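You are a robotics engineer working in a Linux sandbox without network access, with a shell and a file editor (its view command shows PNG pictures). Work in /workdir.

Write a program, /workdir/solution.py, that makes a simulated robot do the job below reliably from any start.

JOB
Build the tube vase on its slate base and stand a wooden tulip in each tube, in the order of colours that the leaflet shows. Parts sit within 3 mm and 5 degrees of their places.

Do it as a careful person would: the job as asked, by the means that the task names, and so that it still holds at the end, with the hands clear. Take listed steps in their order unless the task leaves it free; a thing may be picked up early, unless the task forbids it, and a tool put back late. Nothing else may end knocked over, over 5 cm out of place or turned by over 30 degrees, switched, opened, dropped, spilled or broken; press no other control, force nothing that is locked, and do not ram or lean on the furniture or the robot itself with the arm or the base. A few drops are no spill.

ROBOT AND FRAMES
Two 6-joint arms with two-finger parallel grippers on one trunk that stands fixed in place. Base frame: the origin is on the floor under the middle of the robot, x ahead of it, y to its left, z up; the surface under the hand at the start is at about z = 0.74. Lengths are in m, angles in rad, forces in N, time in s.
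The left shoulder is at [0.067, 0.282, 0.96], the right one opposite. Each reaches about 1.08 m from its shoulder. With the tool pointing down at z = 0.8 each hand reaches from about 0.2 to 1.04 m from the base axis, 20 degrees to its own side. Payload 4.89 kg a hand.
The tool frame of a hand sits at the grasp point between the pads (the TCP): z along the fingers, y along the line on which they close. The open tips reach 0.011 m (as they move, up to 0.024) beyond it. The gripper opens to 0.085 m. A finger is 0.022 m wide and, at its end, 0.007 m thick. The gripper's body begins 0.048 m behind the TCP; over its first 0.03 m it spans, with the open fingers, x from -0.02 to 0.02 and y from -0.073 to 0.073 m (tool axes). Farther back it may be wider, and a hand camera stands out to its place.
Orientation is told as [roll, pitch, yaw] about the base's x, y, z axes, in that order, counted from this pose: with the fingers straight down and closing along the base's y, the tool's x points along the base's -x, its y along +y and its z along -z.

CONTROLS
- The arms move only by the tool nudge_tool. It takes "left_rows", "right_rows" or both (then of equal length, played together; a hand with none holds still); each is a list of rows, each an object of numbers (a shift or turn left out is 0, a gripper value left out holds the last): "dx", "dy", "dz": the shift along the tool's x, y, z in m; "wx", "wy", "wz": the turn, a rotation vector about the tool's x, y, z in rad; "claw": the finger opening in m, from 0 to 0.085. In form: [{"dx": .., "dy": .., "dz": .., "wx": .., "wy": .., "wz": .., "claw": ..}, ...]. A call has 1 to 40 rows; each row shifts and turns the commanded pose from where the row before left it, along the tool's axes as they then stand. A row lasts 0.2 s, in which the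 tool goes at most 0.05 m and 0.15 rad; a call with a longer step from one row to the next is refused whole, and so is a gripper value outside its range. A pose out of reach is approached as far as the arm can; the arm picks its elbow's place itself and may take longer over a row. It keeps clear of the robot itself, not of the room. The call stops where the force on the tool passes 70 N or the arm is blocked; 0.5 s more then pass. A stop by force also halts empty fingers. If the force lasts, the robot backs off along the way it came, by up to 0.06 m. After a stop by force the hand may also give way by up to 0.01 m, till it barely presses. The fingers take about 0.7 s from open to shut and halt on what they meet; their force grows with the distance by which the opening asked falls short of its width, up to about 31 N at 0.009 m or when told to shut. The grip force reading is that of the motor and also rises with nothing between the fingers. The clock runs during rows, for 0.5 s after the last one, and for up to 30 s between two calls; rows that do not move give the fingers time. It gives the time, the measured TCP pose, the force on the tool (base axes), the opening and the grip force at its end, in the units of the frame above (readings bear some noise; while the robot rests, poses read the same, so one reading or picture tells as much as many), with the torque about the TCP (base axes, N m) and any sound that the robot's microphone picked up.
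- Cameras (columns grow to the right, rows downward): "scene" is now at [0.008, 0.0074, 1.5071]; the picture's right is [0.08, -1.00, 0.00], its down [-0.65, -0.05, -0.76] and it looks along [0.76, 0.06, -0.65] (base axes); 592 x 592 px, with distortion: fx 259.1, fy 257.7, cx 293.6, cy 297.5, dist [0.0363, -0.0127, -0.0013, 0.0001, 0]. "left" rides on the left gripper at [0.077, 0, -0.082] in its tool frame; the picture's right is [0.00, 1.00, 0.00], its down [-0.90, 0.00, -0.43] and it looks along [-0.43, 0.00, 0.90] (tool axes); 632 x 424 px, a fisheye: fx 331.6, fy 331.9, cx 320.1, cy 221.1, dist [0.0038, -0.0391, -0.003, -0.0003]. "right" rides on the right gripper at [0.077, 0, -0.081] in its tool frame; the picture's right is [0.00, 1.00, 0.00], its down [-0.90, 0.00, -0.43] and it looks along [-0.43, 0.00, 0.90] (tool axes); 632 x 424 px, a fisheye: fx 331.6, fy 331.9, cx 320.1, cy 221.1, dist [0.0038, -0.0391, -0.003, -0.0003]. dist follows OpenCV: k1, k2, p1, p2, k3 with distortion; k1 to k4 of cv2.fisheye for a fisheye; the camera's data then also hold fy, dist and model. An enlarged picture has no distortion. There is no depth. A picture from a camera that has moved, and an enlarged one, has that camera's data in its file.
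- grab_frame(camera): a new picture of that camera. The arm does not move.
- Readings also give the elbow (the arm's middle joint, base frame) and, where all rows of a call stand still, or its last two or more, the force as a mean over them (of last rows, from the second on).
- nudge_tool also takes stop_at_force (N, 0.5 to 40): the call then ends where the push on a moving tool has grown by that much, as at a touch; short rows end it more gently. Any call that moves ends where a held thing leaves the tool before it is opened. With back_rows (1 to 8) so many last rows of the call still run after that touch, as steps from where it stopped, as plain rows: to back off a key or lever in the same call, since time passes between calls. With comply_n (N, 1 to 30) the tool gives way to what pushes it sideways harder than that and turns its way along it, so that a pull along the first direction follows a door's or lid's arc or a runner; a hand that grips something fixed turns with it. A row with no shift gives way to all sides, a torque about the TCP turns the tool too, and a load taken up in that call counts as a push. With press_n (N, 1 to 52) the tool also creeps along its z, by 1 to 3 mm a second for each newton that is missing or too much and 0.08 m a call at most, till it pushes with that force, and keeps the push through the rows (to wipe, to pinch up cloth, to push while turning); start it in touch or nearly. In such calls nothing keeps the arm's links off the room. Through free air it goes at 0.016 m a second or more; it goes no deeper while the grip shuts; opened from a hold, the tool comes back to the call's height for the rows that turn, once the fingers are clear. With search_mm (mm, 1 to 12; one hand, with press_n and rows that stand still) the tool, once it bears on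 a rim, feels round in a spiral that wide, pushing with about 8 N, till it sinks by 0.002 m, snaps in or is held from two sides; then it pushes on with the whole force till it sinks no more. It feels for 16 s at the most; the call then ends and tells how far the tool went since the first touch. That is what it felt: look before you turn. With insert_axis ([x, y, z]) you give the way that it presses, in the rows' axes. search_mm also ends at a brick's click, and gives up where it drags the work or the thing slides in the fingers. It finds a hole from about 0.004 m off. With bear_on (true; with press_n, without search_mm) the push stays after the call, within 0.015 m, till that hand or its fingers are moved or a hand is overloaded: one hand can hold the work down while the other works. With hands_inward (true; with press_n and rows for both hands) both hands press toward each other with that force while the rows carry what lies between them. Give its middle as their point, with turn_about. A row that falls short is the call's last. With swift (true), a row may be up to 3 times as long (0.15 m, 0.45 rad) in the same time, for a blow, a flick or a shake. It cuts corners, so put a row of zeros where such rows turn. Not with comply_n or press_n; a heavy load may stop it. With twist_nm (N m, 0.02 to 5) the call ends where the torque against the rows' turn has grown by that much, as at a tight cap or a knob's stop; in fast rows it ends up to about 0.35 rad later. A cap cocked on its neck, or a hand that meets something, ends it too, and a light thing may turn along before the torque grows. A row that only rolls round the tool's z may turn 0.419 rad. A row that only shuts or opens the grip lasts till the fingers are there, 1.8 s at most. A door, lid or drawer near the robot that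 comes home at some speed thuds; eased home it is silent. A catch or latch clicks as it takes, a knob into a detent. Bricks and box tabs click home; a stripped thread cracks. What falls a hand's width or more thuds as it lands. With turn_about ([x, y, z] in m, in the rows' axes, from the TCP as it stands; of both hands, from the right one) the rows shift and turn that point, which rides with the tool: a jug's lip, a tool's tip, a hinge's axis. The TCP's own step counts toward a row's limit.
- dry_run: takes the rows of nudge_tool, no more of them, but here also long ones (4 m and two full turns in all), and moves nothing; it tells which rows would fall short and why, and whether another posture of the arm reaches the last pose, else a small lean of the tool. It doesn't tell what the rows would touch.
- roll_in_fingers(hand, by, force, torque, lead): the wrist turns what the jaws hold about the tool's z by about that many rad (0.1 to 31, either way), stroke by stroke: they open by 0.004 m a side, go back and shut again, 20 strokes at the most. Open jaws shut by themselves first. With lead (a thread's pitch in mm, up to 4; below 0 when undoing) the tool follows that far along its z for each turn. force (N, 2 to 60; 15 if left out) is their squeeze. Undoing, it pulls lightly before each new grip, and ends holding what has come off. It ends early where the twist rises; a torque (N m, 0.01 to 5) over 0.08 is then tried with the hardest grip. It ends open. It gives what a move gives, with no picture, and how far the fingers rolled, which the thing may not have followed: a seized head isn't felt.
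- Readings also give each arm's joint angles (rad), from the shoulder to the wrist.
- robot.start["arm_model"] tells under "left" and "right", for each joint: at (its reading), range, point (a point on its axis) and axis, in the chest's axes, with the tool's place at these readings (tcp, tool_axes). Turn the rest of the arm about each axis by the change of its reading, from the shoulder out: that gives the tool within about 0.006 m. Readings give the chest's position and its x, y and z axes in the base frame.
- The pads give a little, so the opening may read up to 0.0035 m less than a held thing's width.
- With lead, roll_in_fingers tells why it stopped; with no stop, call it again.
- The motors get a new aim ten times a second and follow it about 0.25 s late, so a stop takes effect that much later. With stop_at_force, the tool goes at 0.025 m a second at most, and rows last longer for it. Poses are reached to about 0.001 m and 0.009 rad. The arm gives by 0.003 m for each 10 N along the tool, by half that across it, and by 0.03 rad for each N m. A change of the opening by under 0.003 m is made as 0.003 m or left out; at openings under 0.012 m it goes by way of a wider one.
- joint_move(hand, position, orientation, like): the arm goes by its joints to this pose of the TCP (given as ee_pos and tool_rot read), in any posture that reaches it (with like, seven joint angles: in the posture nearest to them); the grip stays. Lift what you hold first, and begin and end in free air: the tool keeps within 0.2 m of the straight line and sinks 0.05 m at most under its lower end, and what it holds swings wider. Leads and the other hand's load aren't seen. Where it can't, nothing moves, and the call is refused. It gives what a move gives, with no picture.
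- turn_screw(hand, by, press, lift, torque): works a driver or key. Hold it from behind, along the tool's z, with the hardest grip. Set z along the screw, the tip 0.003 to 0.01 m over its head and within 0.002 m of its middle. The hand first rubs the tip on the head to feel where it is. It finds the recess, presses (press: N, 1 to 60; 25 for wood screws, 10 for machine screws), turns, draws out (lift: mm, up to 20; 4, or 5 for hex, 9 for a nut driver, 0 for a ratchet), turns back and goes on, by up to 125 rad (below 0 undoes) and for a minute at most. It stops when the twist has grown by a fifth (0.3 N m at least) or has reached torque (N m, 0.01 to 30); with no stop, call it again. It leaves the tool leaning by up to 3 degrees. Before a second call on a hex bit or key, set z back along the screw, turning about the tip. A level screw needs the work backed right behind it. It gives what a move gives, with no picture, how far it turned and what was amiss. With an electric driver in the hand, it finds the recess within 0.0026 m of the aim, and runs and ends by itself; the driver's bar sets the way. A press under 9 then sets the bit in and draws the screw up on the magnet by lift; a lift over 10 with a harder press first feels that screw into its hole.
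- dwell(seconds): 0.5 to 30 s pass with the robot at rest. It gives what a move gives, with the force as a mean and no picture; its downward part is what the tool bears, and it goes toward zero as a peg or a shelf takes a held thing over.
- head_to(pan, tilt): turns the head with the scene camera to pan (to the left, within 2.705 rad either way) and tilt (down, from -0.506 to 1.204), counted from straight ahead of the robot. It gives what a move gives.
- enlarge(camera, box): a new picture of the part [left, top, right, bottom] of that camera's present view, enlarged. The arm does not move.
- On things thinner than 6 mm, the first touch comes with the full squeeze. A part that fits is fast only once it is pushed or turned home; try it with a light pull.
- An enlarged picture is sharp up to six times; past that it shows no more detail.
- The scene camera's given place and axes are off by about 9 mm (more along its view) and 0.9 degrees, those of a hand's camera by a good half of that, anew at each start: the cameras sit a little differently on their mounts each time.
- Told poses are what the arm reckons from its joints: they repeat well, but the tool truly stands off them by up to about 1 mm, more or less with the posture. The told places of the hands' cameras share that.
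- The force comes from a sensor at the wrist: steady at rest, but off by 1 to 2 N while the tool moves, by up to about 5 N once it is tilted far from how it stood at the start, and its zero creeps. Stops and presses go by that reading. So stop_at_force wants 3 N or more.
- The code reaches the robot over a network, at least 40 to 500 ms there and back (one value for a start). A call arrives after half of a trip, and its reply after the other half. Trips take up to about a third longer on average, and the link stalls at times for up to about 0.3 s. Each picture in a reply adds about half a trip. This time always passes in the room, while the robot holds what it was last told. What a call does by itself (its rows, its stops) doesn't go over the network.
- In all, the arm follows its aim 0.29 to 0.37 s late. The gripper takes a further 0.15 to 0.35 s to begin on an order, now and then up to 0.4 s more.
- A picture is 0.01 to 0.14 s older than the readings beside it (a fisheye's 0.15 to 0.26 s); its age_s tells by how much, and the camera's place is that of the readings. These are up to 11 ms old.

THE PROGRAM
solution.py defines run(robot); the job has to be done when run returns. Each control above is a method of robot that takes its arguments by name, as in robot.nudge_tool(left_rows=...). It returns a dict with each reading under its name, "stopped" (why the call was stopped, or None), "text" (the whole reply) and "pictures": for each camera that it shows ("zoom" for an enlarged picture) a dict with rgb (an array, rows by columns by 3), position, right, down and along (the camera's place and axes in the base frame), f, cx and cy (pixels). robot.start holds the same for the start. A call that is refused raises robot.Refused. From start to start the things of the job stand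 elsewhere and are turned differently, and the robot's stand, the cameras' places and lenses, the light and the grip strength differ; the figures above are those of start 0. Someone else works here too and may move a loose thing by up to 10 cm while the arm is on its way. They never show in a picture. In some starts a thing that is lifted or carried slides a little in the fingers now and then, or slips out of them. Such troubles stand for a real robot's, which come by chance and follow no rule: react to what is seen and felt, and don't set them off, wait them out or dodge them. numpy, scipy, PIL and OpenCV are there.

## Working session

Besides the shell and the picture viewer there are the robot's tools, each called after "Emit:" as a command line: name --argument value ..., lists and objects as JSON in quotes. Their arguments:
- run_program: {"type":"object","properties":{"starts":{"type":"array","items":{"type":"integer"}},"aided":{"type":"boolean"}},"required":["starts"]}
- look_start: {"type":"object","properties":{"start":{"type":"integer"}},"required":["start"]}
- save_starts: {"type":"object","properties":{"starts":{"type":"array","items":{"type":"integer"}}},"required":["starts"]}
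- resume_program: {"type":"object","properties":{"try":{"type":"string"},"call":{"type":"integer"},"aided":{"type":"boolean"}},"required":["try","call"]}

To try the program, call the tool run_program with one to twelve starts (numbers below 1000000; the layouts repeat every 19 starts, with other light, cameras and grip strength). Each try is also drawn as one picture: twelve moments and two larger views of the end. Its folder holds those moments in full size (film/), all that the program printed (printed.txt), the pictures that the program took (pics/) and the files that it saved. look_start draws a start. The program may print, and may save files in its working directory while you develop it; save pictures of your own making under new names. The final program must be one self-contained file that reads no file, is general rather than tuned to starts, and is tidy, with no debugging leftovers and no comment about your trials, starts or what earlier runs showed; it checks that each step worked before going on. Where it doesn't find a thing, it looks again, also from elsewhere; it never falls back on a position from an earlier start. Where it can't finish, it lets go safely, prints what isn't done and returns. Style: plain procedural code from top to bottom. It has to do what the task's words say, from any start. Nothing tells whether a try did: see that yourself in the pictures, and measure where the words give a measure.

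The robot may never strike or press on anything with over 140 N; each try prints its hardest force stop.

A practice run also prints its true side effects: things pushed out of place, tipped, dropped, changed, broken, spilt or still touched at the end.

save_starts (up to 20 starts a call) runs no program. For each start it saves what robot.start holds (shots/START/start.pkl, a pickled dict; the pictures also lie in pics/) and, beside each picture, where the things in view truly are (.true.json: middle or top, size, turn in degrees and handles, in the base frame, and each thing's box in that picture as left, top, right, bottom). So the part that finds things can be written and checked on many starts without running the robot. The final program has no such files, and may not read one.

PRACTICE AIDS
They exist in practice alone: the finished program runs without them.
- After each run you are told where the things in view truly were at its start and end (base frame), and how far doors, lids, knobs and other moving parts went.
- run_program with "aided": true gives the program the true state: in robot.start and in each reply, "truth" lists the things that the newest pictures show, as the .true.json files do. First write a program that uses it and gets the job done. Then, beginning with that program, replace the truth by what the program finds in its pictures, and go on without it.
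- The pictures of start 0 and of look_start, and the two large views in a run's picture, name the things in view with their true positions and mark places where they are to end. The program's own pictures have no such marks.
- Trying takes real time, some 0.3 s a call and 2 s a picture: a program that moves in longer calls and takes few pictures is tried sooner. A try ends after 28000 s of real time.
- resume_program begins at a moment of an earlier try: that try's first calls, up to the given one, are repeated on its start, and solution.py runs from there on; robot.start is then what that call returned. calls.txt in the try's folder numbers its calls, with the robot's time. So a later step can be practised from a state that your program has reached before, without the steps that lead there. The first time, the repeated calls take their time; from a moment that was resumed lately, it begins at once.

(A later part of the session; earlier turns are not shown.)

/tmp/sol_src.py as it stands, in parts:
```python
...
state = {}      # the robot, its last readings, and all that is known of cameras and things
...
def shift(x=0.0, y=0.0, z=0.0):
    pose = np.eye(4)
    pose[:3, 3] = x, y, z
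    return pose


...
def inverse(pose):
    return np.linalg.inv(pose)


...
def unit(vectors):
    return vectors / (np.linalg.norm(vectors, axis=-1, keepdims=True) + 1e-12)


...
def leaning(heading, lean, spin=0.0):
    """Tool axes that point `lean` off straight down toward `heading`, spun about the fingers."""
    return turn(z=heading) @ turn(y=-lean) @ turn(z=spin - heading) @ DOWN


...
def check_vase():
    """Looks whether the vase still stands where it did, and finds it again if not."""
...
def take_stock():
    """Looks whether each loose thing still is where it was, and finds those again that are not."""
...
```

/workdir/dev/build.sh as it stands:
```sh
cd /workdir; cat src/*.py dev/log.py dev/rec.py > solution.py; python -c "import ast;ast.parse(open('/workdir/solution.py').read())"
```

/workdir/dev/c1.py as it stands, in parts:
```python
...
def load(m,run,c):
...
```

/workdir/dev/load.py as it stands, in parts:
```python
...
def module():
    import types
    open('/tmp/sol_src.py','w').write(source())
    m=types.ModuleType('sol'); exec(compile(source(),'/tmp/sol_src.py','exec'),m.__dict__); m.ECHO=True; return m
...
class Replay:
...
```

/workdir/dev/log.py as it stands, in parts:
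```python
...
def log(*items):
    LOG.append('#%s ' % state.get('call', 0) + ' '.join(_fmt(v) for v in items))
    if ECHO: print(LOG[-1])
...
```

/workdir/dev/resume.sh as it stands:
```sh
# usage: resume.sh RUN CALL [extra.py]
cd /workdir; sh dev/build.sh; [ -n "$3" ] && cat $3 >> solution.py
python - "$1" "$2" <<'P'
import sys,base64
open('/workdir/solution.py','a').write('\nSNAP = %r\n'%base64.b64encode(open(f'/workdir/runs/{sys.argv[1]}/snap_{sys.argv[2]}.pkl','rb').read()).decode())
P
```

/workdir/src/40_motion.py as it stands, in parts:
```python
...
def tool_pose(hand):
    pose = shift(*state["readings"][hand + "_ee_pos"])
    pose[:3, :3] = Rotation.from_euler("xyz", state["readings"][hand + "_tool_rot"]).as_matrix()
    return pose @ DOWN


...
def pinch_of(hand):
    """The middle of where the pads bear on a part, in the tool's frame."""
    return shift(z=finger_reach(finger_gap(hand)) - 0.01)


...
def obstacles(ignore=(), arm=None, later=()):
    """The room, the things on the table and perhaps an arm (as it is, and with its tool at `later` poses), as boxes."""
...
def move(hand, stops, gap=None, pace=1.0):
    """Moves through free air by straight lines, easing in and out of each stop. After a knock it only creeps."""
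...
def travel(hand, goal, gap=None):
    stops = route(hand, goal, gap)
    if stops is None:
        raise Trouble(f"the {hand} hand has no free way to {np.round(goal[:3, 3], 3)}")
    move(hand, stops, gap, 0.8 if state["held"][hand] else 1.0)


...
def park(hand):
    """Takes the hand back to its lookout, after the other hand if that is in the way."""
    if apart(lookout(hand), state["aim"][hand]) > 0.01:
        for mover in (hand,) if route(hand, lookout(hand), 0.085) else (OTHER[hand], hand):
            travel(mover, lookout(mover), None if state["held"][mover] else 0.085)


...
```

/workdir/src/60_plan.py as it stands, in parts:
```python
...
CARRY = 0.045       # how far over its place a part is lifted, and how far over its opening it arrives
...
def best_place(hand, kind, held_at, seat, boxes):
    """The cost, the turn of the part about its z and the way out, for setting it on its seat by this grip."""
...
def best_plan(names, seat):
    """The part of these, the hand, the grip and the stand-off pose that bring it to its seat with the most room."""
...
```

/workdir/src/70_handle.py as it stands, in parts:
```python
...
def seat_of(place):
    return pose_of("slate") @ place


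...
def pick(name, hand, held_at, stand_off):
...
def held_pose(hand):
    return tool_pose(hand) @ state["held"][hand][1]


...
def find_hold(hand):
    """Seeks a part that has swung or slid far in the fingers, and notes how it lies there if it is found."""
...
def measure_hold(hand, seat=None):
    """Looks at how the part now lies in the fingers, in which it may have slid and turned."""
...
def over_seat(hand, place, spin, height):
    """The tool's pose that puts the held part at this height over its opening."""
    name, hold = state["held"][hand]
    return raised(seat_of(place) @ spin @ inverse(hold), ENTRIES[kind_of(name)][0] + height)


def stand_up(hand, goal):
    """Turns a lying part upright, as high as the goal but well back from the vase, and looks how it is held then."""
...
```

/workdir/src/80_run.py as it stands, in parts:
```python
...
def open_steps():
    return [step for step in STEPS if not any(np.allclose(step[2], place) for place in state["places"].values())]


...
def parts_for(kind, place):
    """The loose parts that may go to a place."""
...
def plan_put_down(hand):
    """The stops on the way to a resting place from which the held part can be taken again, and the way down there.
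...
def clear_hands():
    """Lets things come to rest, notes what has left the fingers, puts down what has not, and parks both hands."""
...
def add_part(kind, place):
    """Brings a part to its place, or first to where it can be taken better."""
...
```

```bash
cd /workdir; grep -v "there " runs/034_start107/log.txt | cut -c1-260 | head -40
```

```text
#4 hold tulip 3 [-1.961 -0.085 0.4044 3.634 -0.4851 -0.1175] [0.7815 0.6796] E(1.5 0.4 0.6 tilt 2) E(-0.3 1.0 1.0 tilt 2)
#7 rests [-2.8 -2.7 -2.5 -2.5 -2.4 -2.3 2.2 2.2 2.2 2.3 2.3 2.3]
#7 plan 0.706 (tulip 3 left) ([0.0002 0.2213 0] -0.001049)
#7 put down tulip 3 ((False [0.75 0.2649 0.7681] [1 -0.001 -0.0006] ([0.0032 0.2275 0] -0.005591) ([0.0032 0.2275 0] -0.005591)))
#9   felt 64 rows [([0.75, 0.314, 0.77], 90), ([0.75, 0.214, 0.77], 90), ([0.751, 0.414, 0.77], 90), ([0.75, 0.263, 0.813], 90), ([0.798, -0.083, 0.886], 4)]
   #10 t=1025 stopped in row 19 (left hand): force
#10   felt 19 rows [([0.75, 0.314, 0.77], 90), ([0.75, 0.214, 0.77], 90), ([0.751, 0.414, 0.77], 90), ([0.75, 0.264, 0.77], 90), ([0.798, -0.083, 0.886], 4)]
#10 touch [0.0348 -0.2067 2.374] [1 -0.1 1]
#10 put [0.0348 -0.2067 2.374] [1 -0.1 1]
#13 astray 0.004143 0.008109
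#13 cleared [([0.75, 0.314, 0.77], 90), ([0.75, 0.214, 0.77], 90), ([0.751, 0.414, 0.77], 90), ([0.75, 0.263, 0.77], 90), ([0.798, -0.083, 0.886], 4)]
#16 spot slate [0.5931 0.2768 0.055 0.0056 -0.0363 -2.361] E(0.6 0.7 -0.3 tilt 0)
#19 seated tulip 2 [0.419 -2.863 0.0733] 3.352 E(0.4 -0.0 -1.0 tilt 4)
#22 spot tulip 1 [0.2433 0.0763 0.0159 -0.0001 0.0016 -0.6427] E(-0.3 1.1 -1.6 tilt 90)
#25 spot tulip 3 [-0.1708 0.2151 -0.0047 -0 -0.002 -7.79] E(-0.1 1.9 -1.9 tilt 90)
#28 spot tulip 4 [-0.0552 0.1913 0.0091 -0.0003 0.0065 0.7667] E(-0.3 1.2 -1.5 tilt 90)
#31 spot tulip 5 [0.1112 -0.024 0.0005 0 0.0015 0.1374] E(0.2 0.7 -1.4 tilt 90)
#31 colours [0 0 0 0]
#31 plan 0.7058 (tulip 3 left) ([0.002 0.2213 0] -0.008839)
#33 spot tulip 3 [-1.545 -0.521 0.0043 -0 -0.0005 -9.939] E(-1.7 1.2 -1.9 tilt 90)
#38 spot tulip 3 [0.703 -0.0895 0.0024 -0 -0.0006 0.3137] E(-1.0 1.1 -1.9 tilt 90)
#43   felt 9 rows [([0.75, 0.314, 0.77], 90), ([0.75, 0.214, 0.77], 90), ([0.751, 0.414, 0.77], 90), ([0.75, 0.263, 0.77], 90), ([0.798, -0.083, 0.886], 4)]
#43 down [-0.6011 0.2564 0.3086] False
#44 gap 0.0077 29.2 [0.8 -1 0.8]
#48 hold tulip 3 [0.5116 -0.2555 1.549 -0.0053 3.598 -0.9983] [1.107 0.9628] E(-1.1 0.5 -1.4 tilt 90) E(-0.6 0.3 0.2 tilt 90)
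#48 place 0.6453 ([-0.4247 -1.292 0] -0.3165)
#52 hold tulip 3 [-1.331 0.3089 0.2951 1.346 -10.13 0.0079] [0.8914 0.7752] E(0.5 0.2 -0.4 tilt 1) E(-0.6 0.8 -0.1 tilt 1)
#53 astray 0.003173 0.009192
#53 watch 1.235 [0.7607 -0.2122 1.055] ([0.7833 -0.6216 0] 1.107e-17)
#56   side [0.2392 0.1333 -0.4306] 0.2827
#56 hold tulip 3 [2.501 -0.3773 2.363 -0.3544 8.977 -0.0028] [0.5831 0.5099] E(-0.1 0.8 0.7 tilt 0) E(2.1 -0.3 3.1 tilt 0)
#58 vase [-0.2597 0.5476 0.0011 0.0042 -0.0221 2.704] E(0.2 1.3 -0.3 tilt 0)
#60   side [-0.0899 0.0495 -0.5847] 0.4511
#60 hold tulip 3 [-0.6918 0.3641 -0.1457 -0.1085 5.665 0.0007] [0.6506 0.5657] E(2.2 -0.4 3.2 tilt 0) E(1.6 0.2 3.0 tilt 0)
#63   felt 36 rows [([0.75, 0.314, 0.77], 90), ([0.749, 0.214, 0.77], 90), ([0.751, 0.414, 0.77], 90), ([0.801, -0.039, 0.901], 1), ([0.798, -0.083, 0.886], 4)]
#63 lowered [-0.6207 -0.0085] [0.657 -0.6295 1.593] [-1.2 1.2 -0.3] False
#65   side [0.1177 0.0158 -0.0913] 0.765
#65 hold tulip 3 [-1.473 -0.292 0.8186 -0.4852 -14.02 0.001] [0.4065 0.3535] E(1.0 0.4 3.5 tilt 0) E(-0.4 0.5 4.3 tilt 0)
#65 misfit 0.7853 -0.7381 0.01474
#70 seated tulip 3 [3.792 -9.66 2.448] 5.915 E(0.9 0.0 0.9 tilt 4)
```

```bash
cd /workdir; cat > /tmp/x6.py <<'E'

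def tl(tag):
    log(tag, str([(t['centre'], t['tilt']) for t in state['truth'] if t['name']=='wooden tulip' and (t['centre'][2]>0.775 or t['tilt']!=90)]))
_f=feel
def feel(hand,poses,force):
    r=_f(hand,poses,force)
    if state['held'][hand]: tl('  felt %d rows'%len(poses))
    return r
def build():
    for cycle in range(CYCLES):
        places=[p for _,k,p in open_steps() if k=='tulip']; place=places[cycle%len(places)]
        bad=False
        try:
            log('CYCLE',cycle)
            plan=best_plan(parts_for('tulip',place),seat_of(place))
            if plan is None: add_part('tulip',place); continue
            pick(*plan); hand=plan[1]
            _,spin,_=best_place(hand,'tulip',inverse(state['held'][hand][1]),seat_of(place),obstacles())
            stand_up(hand,over_seat(hand,place,spin,CARRY))
            travel(hand,over_seat(hand,place,spin,CARRY)); measure_hold(hand)
        except Trouble as t: log('TROUBLE', str(t)); bad=True
        for k in range(3):
            try:
                clear_hands(); tl('cleared')
                if bad: check_vase(); take_stock()
                break
            except Trouble as t: log('TROUBLE2', str(t)); bad=True
CYCLES=12
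E
sh dev/resume.sh 023_start107 457 /tmp/x6.py
```

```text
(no output)
```

Emit:
resume_program --try "023_start107" --call 457 --aided true

```text
start 107: the program ran to its end; ended at 1926 s after 425 calls; force stops 0; side effects: none; picture: runs/035_start107/film.png
truly, at the start (base frame, m): slate base middle [0.805, 0.008, 0.752], turned -93.0 degrees; oak upright middle [0.733, -0.255, 0.822], turned -90.0 degrees; oak upright middle [0.733, -0.335, 0.822], turned -90.0 degrees; wide rail middle [0.577, -0.002, 0.746], turned -95.0 degrees; narrow rail middle [0.684, -0.012, 0.746], turned -78.0 degrees; glass tube middle [0.622, -0.236, 0.809], turned 9.0 degrees; wooden tulip middle [0.75, 0.314, 0.77], turned -90.0 degrees; glass tube middle [0.923, -0.242, 0.809], turned 168.0 degrees; wooden tulip middle [0.75, 0.214, 0.77], turned -90.0 degrees; glass tube middle [0.586, -0.338, 0.809], turned 139.0 degrees; wooden tulip middle [0.751, 0.414, 0.77], turned -90.0 degrees; glass tube middle [0.568, -0.206, 0.809], turned 137.0 degrees; wooden tulip middle [0.75, 0.264, 0.77], turned -90.0 degrees; glass tube middle [0.897, -0.389, 0.809], turned 103.0 degrees; wooden tulip middle [0.75, 0.364, 0.77], turned -90.0 degrees; tube block middle [0.765, -0.315, 0.756], turned -90.0 degrees
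truly, at the end (base frame, m): slate base middle [0.805, 0.008, 0.752], turned -93.0 degrees; oak upright middle [0.798, -0.125, 0.814], turned -93.0 degrees; oak upright middle [0.812, 0.142, 0.814], turned -93.0 degrees; wide rail middle [0.805, 0.009, 0.806], turned -93.0 degrees; narrow rail middle [0.805, 0.009, 0.866], turned -93.0 degrees; glass tube middle [0.805, 0.009, 0.827], turned 82.0 degrees; wooden tulip middle [0.75, 0.314, 0.77], turned -90.0 degrees; glass tube middle [0.807, 0.056, 0.827], turned -150.0 degrees; wooden tulip middle [0.753, 0.213, 0.77], turned -91.0 degrees; glass tube middle [0.8, -0.087, 0.827], turned 120.0 degrees; wooden tulip middle [0.741, 0.412, 0.77], turned -90.0 degrees; glass tube middle [0.803, -0.04, 0.827], turned -151.0 degrees; wooden tulip middle [0.749, 0.264, 0.77], turned -90.0 degrees; glass tube middle [0.81, 0.104, 0.827], turned 159.0 degrees; wooden tulip middle [0.744, 0.364, 0.77], turned -90.0 degrees; dipping dish middle [0.676, -0.516, 0.756], turned 180.0 degrees
```

```bash
cd /workdir; grep -E "CYCLE|TROUBLE|far hold|touch|put |thud|cleared" runs/035_start107/log.txt | cut -c1-240 | head -70
```

```text
#1 CYCLE 0
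#30 put down tulip 2 ((False [0.749 0.3644 0.7685] [1 -0.0083 -0.0009] ([0.0014 0.2312 0] -0.005819) ([0.0014 0.2312 0] -0.005819)))
#34 touch [-3.518 0.7731 1.431] [-1 -0.3 5.8]
#34 put [-3.518 0.7731 1.431] [-1 -0.3 5.8]
#37 cleared []
#37 CYCLE 1
#62 put down tulip 3 ((False [0.7488 0.2641 0.7681] [1 -0.0097 -0.0005] ([0.0013 0.2126 0] -0.005857) ([0.0013 0.2126 0] -0.005857)))
#66 touch [-1.348 -0.0148 0.9635] [0.1 0.1 5.5]
#66 put [-1.348 -0.0148 0.9635] [0.1 0.1 5.5]
#69 cleared []
#69 CYCLE 2
#93 far hold [3.028 -0.2966 4.181 8.058 869.6 -3.685] [-1 0.1 0.05 0.03 0.07 0.04 0.14 0.23 0.1] E(-0.5 0.3 0.4 tilt 51)
#93 TROUBLE the tulip 4 does not lie in the fingers as it should
#96 put down tulip 4 ((False [0.7499 0.4149 0.7685] [1 -0.0066 0] ([0.2193 -0.5189 0] -0.1032) ([0.2565 0.2215 0] 0.03334)))
#99 touch [-1.252 -0.2564 -0.6858] [-1.6 1.7 2.8]
#101 put [-0.9847 -2.73 0.8615] [0.5 2 5.7]
#104 cleared []
#122 CYCLE 3
#150 put down tulip 1 ((False [0.7499 0.2135 0.7684] [0.9999 -0.0113 -0.0003] ([-0.2555 0.2269 0] -0.03791) ([-0.2555 0.2269 0] -0.03791)))
#153 touch [0.1723 0.8229 0.8722] [0.1 -0.7 3.1]
#153 put [0.1723 0.8229 0.8722] [0.1 -0.7 3.1]
#156 cleared []
#156 CYCLE 4
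#180 put down tulip 5 ((False [0.7493 0.3142 0.7686] [1 -0.0035 -0.001] ([0.0001 0.2202 0] -0.0001747) ([0.0001 0.2202 0] -0.0001747)))
#183 touch [1.67 1.274 1.735] [0.5 0 1.7]
#183 put [1.67 1.274 1.735] [0.5 0 1.7]
#186 cleared []
#186 CYCLE 5
#214 put down tulip 2 ((False [0.7442 0.3654 0.7685] [1 -0.004 -0.0009] ([0.2585 0.21 0] 0.02498) ([0.2585 0.21 0] 0.02498)))
#218 touch [0.6037 0.9536 0.47] [0 -2.4 1.4]
#218 put [0.6037 0.9536 0.47] [0 -2.4 1.4]
#221 cleared []
#221 CYCLE 6
#249 put down tulip 3 ((False [0.7489 0.2633 0.7681] [0.9999 -0.0165 -0.0005] ([-0.2536 0.2249 0] -0.04691) ([-0.2536 0.2249 0] -0.04691)))
#253 touch [-0.5526 1.271 0.802] [-0.4 0.6 4.1]
#253 put [-0.5526 1.271 0.802] [-0.4 0.6 4.1]
#256 cleared []
#256 CYCLE 7
#284 put down tulip 4 ((False [0.7424 0.4135 0.7685] [0.9999 -0.0104 0] ([0.2595 0.2148 0] 0.01991) ([0.2595 0.2148 0] 0.01991)))
#288 touch [-0.8744 -0.0433 0.2423] [1 1.4 1.3]
#288 put [-0.8744 -0.0433 0.2423] [1 1.4 1.3]
#291 cleared []
#291 CYCLE 8
#319 put down tulip 1 ((False [0.7508 0.2139 0.7684] [1 -0.008 -0.0003] ([0.0004 0.0736 0] -0.005362) ([0.0004 0.0736 0] -0.005362)))
#322 touch [2.251 -1.044 0.9099] [-0.3 0.4 1.6]
#322 put [2.251 -1.044 0.9099] [-0.3 0.4 1.6]
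#325 cleared []
#325 CYCLE 9
#349 put down tulip 5 ((False [0.75 0.3161 0.7686] [1 -0.0008 -0.001] ([0.2568 0.2251 0] 0.03218) ([0.2568 0.2251 0] 0.03218)))
#352 touch [0.247 -0.5536 1.851] [0 0.3 0.4]
#352 put [0.247 -0.5536 1.851] [0 0.3 0.4]
#355 cleared []
#355 CYCLE 10
#383 put down tulip 2 ((False [0.7437 0.3656 0.7685] [1 0.0014 -0.0009] ([-0.0008 0.2268 0] 0.003746) ([-0.0008 0.2268 0] 0.003746)))
#387 touch [0.4093 -0.753 0.763] [-0.8 0.4 3.3]
#387 put [0.4093 -0.753 0.763] [-0.8 0.4 3.3]
#390 cleared []
#390 CYCLE 11
#418 put down tulip 3 ((False [0.7485 0.2656 0.7681] [1 -0.0068 -0.0005] ([0.2585 0.2185 0] 0.02494) ([0.2585 0.2185 0] 0.02494)))
#422 touch [-0.2092 0.3584 0.7706] [-0.5 0.9 4.4]
#422 put [-0.2092 0.3584 0.7706] [-0.5 0.9 4.4]
#425 cleared []
```

```bash
cd /workdir; awk '/^#69 CYCLE/{f=1} /CYCLE 3/{f=0} f' runs/035_start107/log.txt | grep -v "there " | cut -c1-260
```

```text
#69 CYCLE 2
#69 plan 1.16 (tulip 4 left) ([0.2587 0.2218 0] 0.02357)
#71 spot tulip 4 [6.911 -0.2505 0.002 -0 -0.0005 -0.14] E(6.6 0.7 -1.5 tilt 90)
#76 spot tulip 4 [-7.681 0.2248 0.0054 -0.0001 -0.0013 -0.8325] E(-1.1 0.9 -1.5 tilt 90)
#81 down [-0.306 -0.3484 0.4902] False
#82 gap 0.0077 28.7 [1 0.5 0.6]
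#86 hold tulip 4 [-0.046 -0.5591 0.7906 0.0082 13.88 1.512] [1.089 0.945] E(-1.1 1.5 -1.8 tilt 90) E(-1.1 1.0 -0.9 tilt 90)
#90 hold tulip 4 [-8.586 -0.0843 27.94 -0.2572 305.6 0.0567] [0.032 0.1231] E(3.5 -0.8 -6.4 tilt 51) E(-7.3 2.6 21.8 tilt 51)
#93 far hold [3.028 -0.2966 4.181 8.058 869.6 -3.685] [-1 0.1 0.05 0.03 0.07 0.04 0.14 0.23 0.1] E(-0.5 0.3 0.4 tilt 51)
#93 TROUBLE the tulip 4 does not lie in the fingers as it should
#96 rests [-2.6 -2.6 -2.5 -2.4 -2.3 -2.3 -2.3 -2.2 -2 -1.6 2 2]
#96 plan 2.1 (tulip 4 left) ([0.259 0.2216 0] 0.0226)
#96 put down tulip 4 ((False [0.7499 0.4149 0.7685] [1 -0.0066 0] ([0.2193 -0.5189 0] -0.1032) ([0.2565 0.2215 0] 0.03334)))
#98   felt 65 rows [([0.751, 0.414, 0.828], 99)]
#99   felt 19 rows [([0.749, 0.415, 0.782], 96)]
#99 touch [-1.252 -0.2564 -0.6858] [-1.6 1.7 2.8]
#101   felt 44 rows []
#101 put [-0.9847 -2.73 0.8615] [0.5 2 5.7]
#103 astray 0.003448 0.003954
#104 cleared []
#107 spot slate [-0.1241 -0.3456 0.161 -0.0098 -0.0362 -1.977] E(0.4 0.8 -0.2 tilt 0)
#110 spot tulip 1 [0.3608 -0.0118 0.0215 -0.0001 0.0009 -1.943] E(-0.2 1.0 -1.6 tilt 90)
#113 spot tulip 2 [-3.746 1.105 -0.0277 -0.0002 -0.0014 5.358] E(0.2 1.6 -1.5 tilt 90)
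#116 spot tulip 3 [-0.2052 0.7471 0.0089 0 -0.0045 4.668] E(0.6 2.0 -1.9 tilt 90)
#119 spot tulip 4 [-4.13 -0.8487 -0.0182 -0 -0.0054 -1.811] E(-0.2 1.1 -2.5 tilt 90)
#122 spot tulip 5 [-0.0061 0.1868 -0.0251 -0 -0.0041 4.208] E(0.1 1.0 -1.4 tilt 90)
```

```bash
cd /workdir; cat > /tmp/x7.py <<'E'

def tl(tag):
    log(tag, str([(t['centre'], t['tilt']) for t in state['truth'] if t['name']=='wooden tulip' and (t['centre'][2]>0.775 or t['tilt']!=90)]))
_f=feel
def feel(hand,poses,force):
    r=_f(hand,poses,force)
    if state['held'][hand]: tl('  felt %d rows'%len(poses))
    return r
def push_over(hand,angle):
    part=held_pose(hand); tool=tool_pose(hand); pinch=(tool@pinch_of(hand))[:3,3]
    fwd=unit(tool[:3,2]*(1,1,0)); side=np.cross((0,0,1),fwd); s=np.sign(angle)
    def at(a,out=0.0):
        p=pinch+0.088*(np.cos(a)*np.array([0,0,1])+np.sin(a)*fwd)-side*out+side*0.0
        return shift(*p)@leaning(np.arctan2(side[1],side[0]),1.15,np.arctan2(side[1],side[0]))
    move('right',[at(-0.45*s,0.14)],0.0,0.7); move('right',[at(-0.45*s,0.0)],pace=0.4)
    _f('right',[at(a) for a in np.arange(-0.45*s,angle-0.27*s,0.03*s)],6); tl('pushed')
    a=state['aim']['right']; move('right',[shift(*-0.15*side,)@a],pace=0.4); park('right')
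def build():
    for cycle,(angle,blind) in enumerate(((1.33,False),(1.33,True),(-0.7,False),(0.9,True))):
        places=[p for _,k,p in open_steps() if k=='tulip']; place=places[cycle%len(places)]
        try:
            log('CYCLE',cycle)
            plan=best_plan(parts_for('tulip',place),seat_of(place))
            if plan is None: add_part('tulip',place); continue
            pick(*plan); hand=plan[1]
            travel(hand,shift(0.66,0.16,1.1)@leaning(0,1.35,0))
            push_over(hand,angle)
            if not blind: measure_hold(hand)
        except Trouble as t: log('TROUBLE', str(t))
        for k in range(3):
            try:
                clear_hands(); tl('cleared')
                check_vase(); take_stock()
                break
            except Trouble as t: log('TROUBLE2', str(t))
E
sh dev/resume.sh 023_start107 457 /tmp/x7.py
```

```text
(no output)
```

Emit:
resume_program --try "023_start107" --call 457 --aided true

```text
start 107: the program ran to its end; ended at 1379 s after 231 calls; force stops 0; side effects: none; picture: runs/036_start107/film.png
truly, at the start (base frame, m): slate base middle [0.805, 0.008, 0.752], turned -93.0 degrees; oak upright middle [0.733, -0.255, 0.822], turned -90.0 degrees; oak upright middle [0.733, -0.335, 0.822], turned -90.0 degrees; wide rail middle [0.577, -0.002, 0.746], turned -95.0 degrees; narrow rail middle [0.684, -0.012, 0.746], turned -78.0 degrees; glass tube middle [0.622, -0.236, 0.809], turned 9.0 degrees; wooden tulip middle [0.75, 0.314, 0.77], turned -90.0 degrees; glass tube middle [0.923, -0.242, 0.809], turned 168.0 degrees; wooden tulip middle [0.75, 0.214, 0.77], turned -90.0 degrees; glass tube middle [0.586, -0.338, 0.809], turned 139.0 degrees; wooden tulip middle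 [0.751, 0.414, 0.77], turned -90.0 degrees; glass tube middle [0.568, -0.206, 0.809], turned 137.0 degrees; wooden tulip middle [0.75, 0.264, 0.77], turned -90.0 degrees; glass tube middle [0.897, -0.389, 0.809], turned 103.0 degrees; wooden tulip middle [0.75, 0.364, 0.77], turned -90.0 degrees; tube block middle [0.765, -0.315, 0.756], turned -90.0 degrees
truly, at the end (base frame, m): slate base middle [0.805, 0.008, 0.752], turned -93.0 degrees; oak upright middle [0.798, -0.125, 0.814], turned -93.0 degrees; oak upright middle [0.812, 0.142, 0.814], turned -93.0 degrees; wide rail middle [0.805, 0.009, 0.806], turned -93.0 degrees; narrow rail middle [0.805, 0.009, 0.866], turned -93.0 degrees; glass tube middle [0.805, 0.009, 0.827], turned 82.0 degrees; wooden tulip middle [0.753, 0.309, 0.77], turned -90.0 degrees; glass tube middle [0.807, 0.056, 0.827], turned -150.0 degrees; wooden tulip middle [0.748, 0.215, 0.773], turned -93.0 degrees; glass tube middle [0.8, -0.087, 0.827], turned 120.0 degrees; wooden tulip middle [0.751, 0.409, 0.77], turned -91.0 degrees; glass tube middle [0.803, -0.04, 0.827], turned -151.0 degrees; wooden tulip middle [0.749, 0.26, 0.77], turned -91.0 degrees; glass tube middle [0.81, 0.104, 0.827], turned 159.0 degrees; wooden tulip middle [0.746, 0.358, 0.77], turned -90.0 degrees; dipping dish middle [0.676, -0.516, 0.756], turned 180.0 degrees
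```

```bash
cd /workdir; grep -E "CYCLE|TROUBLE|far hold|touch|put |thud|cleared|pushed|felt|rests|stopped|Trace|Error" runs/036_start107/log.txt | cut -c1-240 | head -90
```

```text
#1 CYCLE 0
   #24 t=902 stopped in row 5 (right hand): force
#24 pushed [([0.668, 0.159, 1.091], 60)]
#32 far hold [6.011 0.7295 2.092 3.287 1048 -1.906] [-1 0.1 0.06 0.02 0.01 0.11 0.15 0.17 0.18 0.13] E(6.3 1.3 0.0 tilt 60)
#32 TROUBLE the tulip 2 does not lie in the fingers as it should
#35 rests [-2.6 -2.6 -2.4 -2.3 -2.2 -2.1 -2 -1.8 2 2 2.1 2.1]
#35 put down tulip 2 ((False [0.749 0.3644 0.7685] [1 -0.0012 -0.0009] ([0.0029 -0.8287 0] 0.003484) ([0.0029 -0.8287 0] 0.003484)))
#37   felt 79 rows [([0.743, 0.362, 0.817], 88)]
#38   felt 19 rows [([0.744, 0.362, 0.772], 88)]
#38 touch [0.017 -0.332 0.2977] [-0.8 2.6 4]
#38 put [0.017 -0.332 0.2977] [-0.8 2.6 4]
#41 cleared []
#59 CYCLE 1
   #81 t=1028 stopped in row 5 (right hand): force
#81 pushed [([0.668, 0.158, 1.09], 60)]
#86 rests [-2.9 -2.8 -2.7 -2.6 -2.5 -2.3 1.6 1.6 1.7 1.8 1.9 1.9]
#86 put down tulip 3 ((False [0.749 0.2634 0.7681] [1 -0.0088 -0.0005] ([0.0014 0.212 0] -0.006787) ([0.0014 0.212 0] -0.006787)))
   #88 t=1064 stopped in row 28 (left hand): force
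#88   felt 70 rows [([0.749, 0.255, 0.844], 132)]
#88 touch [-6.156 -7.935 68.76] [-0.3 1.1 -0.5]
#93 far hold [-0.1433 -0.7089 2.989 12.64 849.5 -6.012] [-1 0.04 0.09 0.06 0.07 0.06 0.12 0.29 0.1 0.06 0.06] E(1.5 0.5 -1.3 tilt 132)
#93 rests [-2.7 -2.7 -2.7 -2.5 -2.5 -2.4 -2.4 -2.2 -2.1 -2.1 2.3 2.3]
#93 put down tulip 3 ((False [0.749 0.2634 0.7681] [1 -0.0088 -0.0005] ([0.0046 -0.6375 0] 0.006696) ([0.0046 -0.6375 0] 0.006696)))
#94   felt 24 rows [([0.748, 0.263, 0.814], 90)]
#95   felt 19 rows []
#95 touch [0.4734 0.2094 1.712] [-1.3 1.1 6.3]
#95 put [0.4734 0.2094 1.712] [-1.3 1.1 6.3]
#98 cleared []
#116 CYCLE 2
   #137 t=1159 stopped in row 21 (right hand): force
#137 pushed [([0.674, 0.158, 1.091], 22)]
#145 far hold [-0.6922 0.5503 2.774 -11.41 -109.8 -0.3655] [-1 0.11 0.16 0.21 0.21 0.07 0.03 0.01 0.08 0.02] E(0.3 1.7 -0.6 tilt 22)
#145 TROUBLE the tulip 4 does not lie in the fingers as it should
#148 rests [-2.3 -2.2 -2 2.2 2.2 2.3 2.3 2.3 2.3 2.4 2.4 2.4]
#148 put down tulip 4 ((False [0.7498 0.4137 0.7685] [1 -0.0012 0] ([0.2217 0.3171 0] 0.1073) ([0.2579 0.223 0] 0.01982)))
#150   felt 80 rows [([0.745, 0.412, 0.85], 74)]
#151   felt 19 rows [([0.744, 0.412, 0.803], 74)]
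#151 touch [-0.8584 -0.0806 -2.397] [0.3 0.2 0.2]
#152   felt 13 rows [([0.749, 0.412, 0.772], 89)]
#152 put [-0.7229 -0.143 1.071] [-1.2 0.8 3.9]
#155 cleared []
#173 CYCLE 3
#194 pushed [([0.666, 0.16, 1.093], 56)]
#199 rests [-2.1 -1.6 -1.5 -1.4 -1.2 -1 1.6 1.6 1.7 1.8 2 2]
#199 put down tulip 1 ((False [0.7513 0.2125 0.7684] [1 -0.0067 -0.0003] ([-0.2565 0.2251 0] -0.03342) ([-0.2565 0.2251 0] -0.03342)))
   #201 t=1321 stopped in row 27 (left hand): force
#201   felt 69 rows [([0.752, 0.21, 0.845], 133)]
#201 touch [-5.687 -4.062 68.84] [-0.9 -0.9 -0.4]
#206 far hold [3.87 2.049 7.258 -17 880.6 8.111] [-1 0.05 0.01 0.02 0.04 0.04 0.08 0.12 0.29 0.12] E(5.4 1.3 -5.4 tilt 133)
#206 rests [-1.9 -1.9 -1.7 -1.7 -1.6 -1.6 -1.3 -0.9]
#206 put down tulip 1 ((False [0.7513 0.2125 0.7684] [1 -0.0067 -0.0003] ([-0.2474 -0.8124 0] 0.04897) ([-0.2526 0.2252 0] -0.05168)))
#207   felt 32 rows [([0.742, 0.212, 0.83], 81)]
#208   felt 19 rows [([0.742, 0.212, 0.784], 81)]
#208 touch [-0.0308 1.43 -1.64] [-1.3 0.1 0.6]
#210   felt 57 rows [([0.748, 0.215, 0.773], 92)]
#210 put [0.6657 3.915 0.0482] [-0.7 -1.3 2.9]
#213 cleared [([0.748, 0.215, 0.773], 92)]
```

```bash
cd /workdir/dev; cat > y3.py <<'E'
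import sys,pickle,numpy as np,time
from load import *
m=module()
def case(run,snap,call,hand):
    rec=pickle.load(open(f'/workdir/runs/{run}/rec.pkl','rb'))
    m.state.clear(); m.state.update(pickle.load(open(f'/workdir/runs/{run}/snap_{snap}.pkl','rb'))); m.state.setdefault('tried',[]); m.state.setdefault('near bound',0.55)
    m.state['lens']={c:{**p,'rgb':np.zeros(p['rgb'],np.uint8)} for c,p in m.state['lens'].items()}
    m.state['readings']=[r for _,_,r in rec[:call+1] if 'left_ee_pos' in r][-1]; m.state['truth']=rec[call][2].get('truth')
    m.state['aim']={h:m.tool_pose(h) for h in m.HANDS}
    rp=Replay(run); rp.i=call-3; m.state['robot']=rp
    t=time.time(); m.find_hold(hand); print(time.time()-t); t=time.time()
    m.plan_put_down(hand); print(time.time()-t)
case('033_start107','x69',75,'left')
case('022_start102','x587',593,'left')
E
OMP_NUM_THREADS=1 python y3.py
```

```text
#50 far hold [16.88 0.8748 -5.735 -0.2841 1282 0.1277] [-1 0 0.02 -0 0.04 -0.01 0.01 0.01 0.23 0.21] E(8.3 -0.2 0.4 tilt 75)
#50    there tulip 0.1233 [0.11 0.28 0.16 0.56] [20 79 110 79]
2.4879629611968994
#50 rests [-2.8 -2.7 -2.6 -2.4 -2.2 1.5 1.5 1.6 1.7 1.7 1.7 1.8]
#50 plan 0.706 (tulip 3 left) ([0.0002 0.2213 0] -0.001049)
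#50 put down tulip 3 ((False [0.75 0.2649 0.7681] [1 -0.001 -0.0006] ([-0.0085 -0.905 0] -0.01027) ([0.0042 0.227 0] -0.009505)))
2.560803174972534
#568 far hold [14.74 -0.4786 -4.916 9.429 1129 -5.952] [-1 0.06 0.08 0.03 0.04 0.02 0.08 0.19 0.35 0.06] E(3.4 -0.2 0.1 tilt 65)
#568    there tulip 0.169 [0.16 0.23 0.38 0.91] [56 99 133 116]
2.6274356842041016
#568 rests [-3 -2.8 -2.8 -2.7 -2.7 -2.5 -2.4 -2.2 -2.2 1.2 1.3 1.4]
#568 plan 1.124 (tulip 5 left) ([0.2142 0.3954 0] 0.1414)
#568 put down tulip 5 ((False [0.7786 0.4638 0.7687] [0.9958 0.0918 0.0008] ([0.2886 -0.7498 0] -0.009533) ([0.2886 -0.7498 0] -0.009533)))
2.527974843978882
```

```bash
cd /workdir; df -h . | tail -1; du -sh runs; sh dev/build.sh; cat dev/lg.sh; cat dev/fin.py | head -40
```

```text
/dev/vda        252G   19G   63G  23% /
17G	runs
# usage: lg.sh RUN [exclude regex]
grep -v -E "${2:-XXXX}|: force$|^  File|^    [a-z~_ ]|^Traceback|snapshot" /workdir/runs/$1/log.txt | cut -c1-${3:-220}
from load import *
for run in sys.argv[1:]:
    log=pickle.load(open(f'/workdir/runs/{run}/rec.pkl','rb'))
    T=[r['truth'] for _,_,r in log if r.get('truth')][-1]
    tubes=[t for t in T if t['name']=='glass tube']
    print(run)
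    for t in sorted([t for t in T if t['name']=='wooden tulip'],key=lambda t:-t['centre'][1]):
        u=min(tubes,key=lambda u:np.linalg.norm(np.subtract(u['centre'],t['centre'])[:2]))
        print('  ',np.round(np.subtract(t['centre'],u['centre'])*1000),'tilt',t['tilt'],'yaw',t['yaw'],'tube tilt',u['tilt'],{k:v for k,v in t.items() if k not in('name','centre','yaw','tilt','box')} if t is T[-1] else '')
print([t for t in T if t['name']=='wooden tulip'][0])
```

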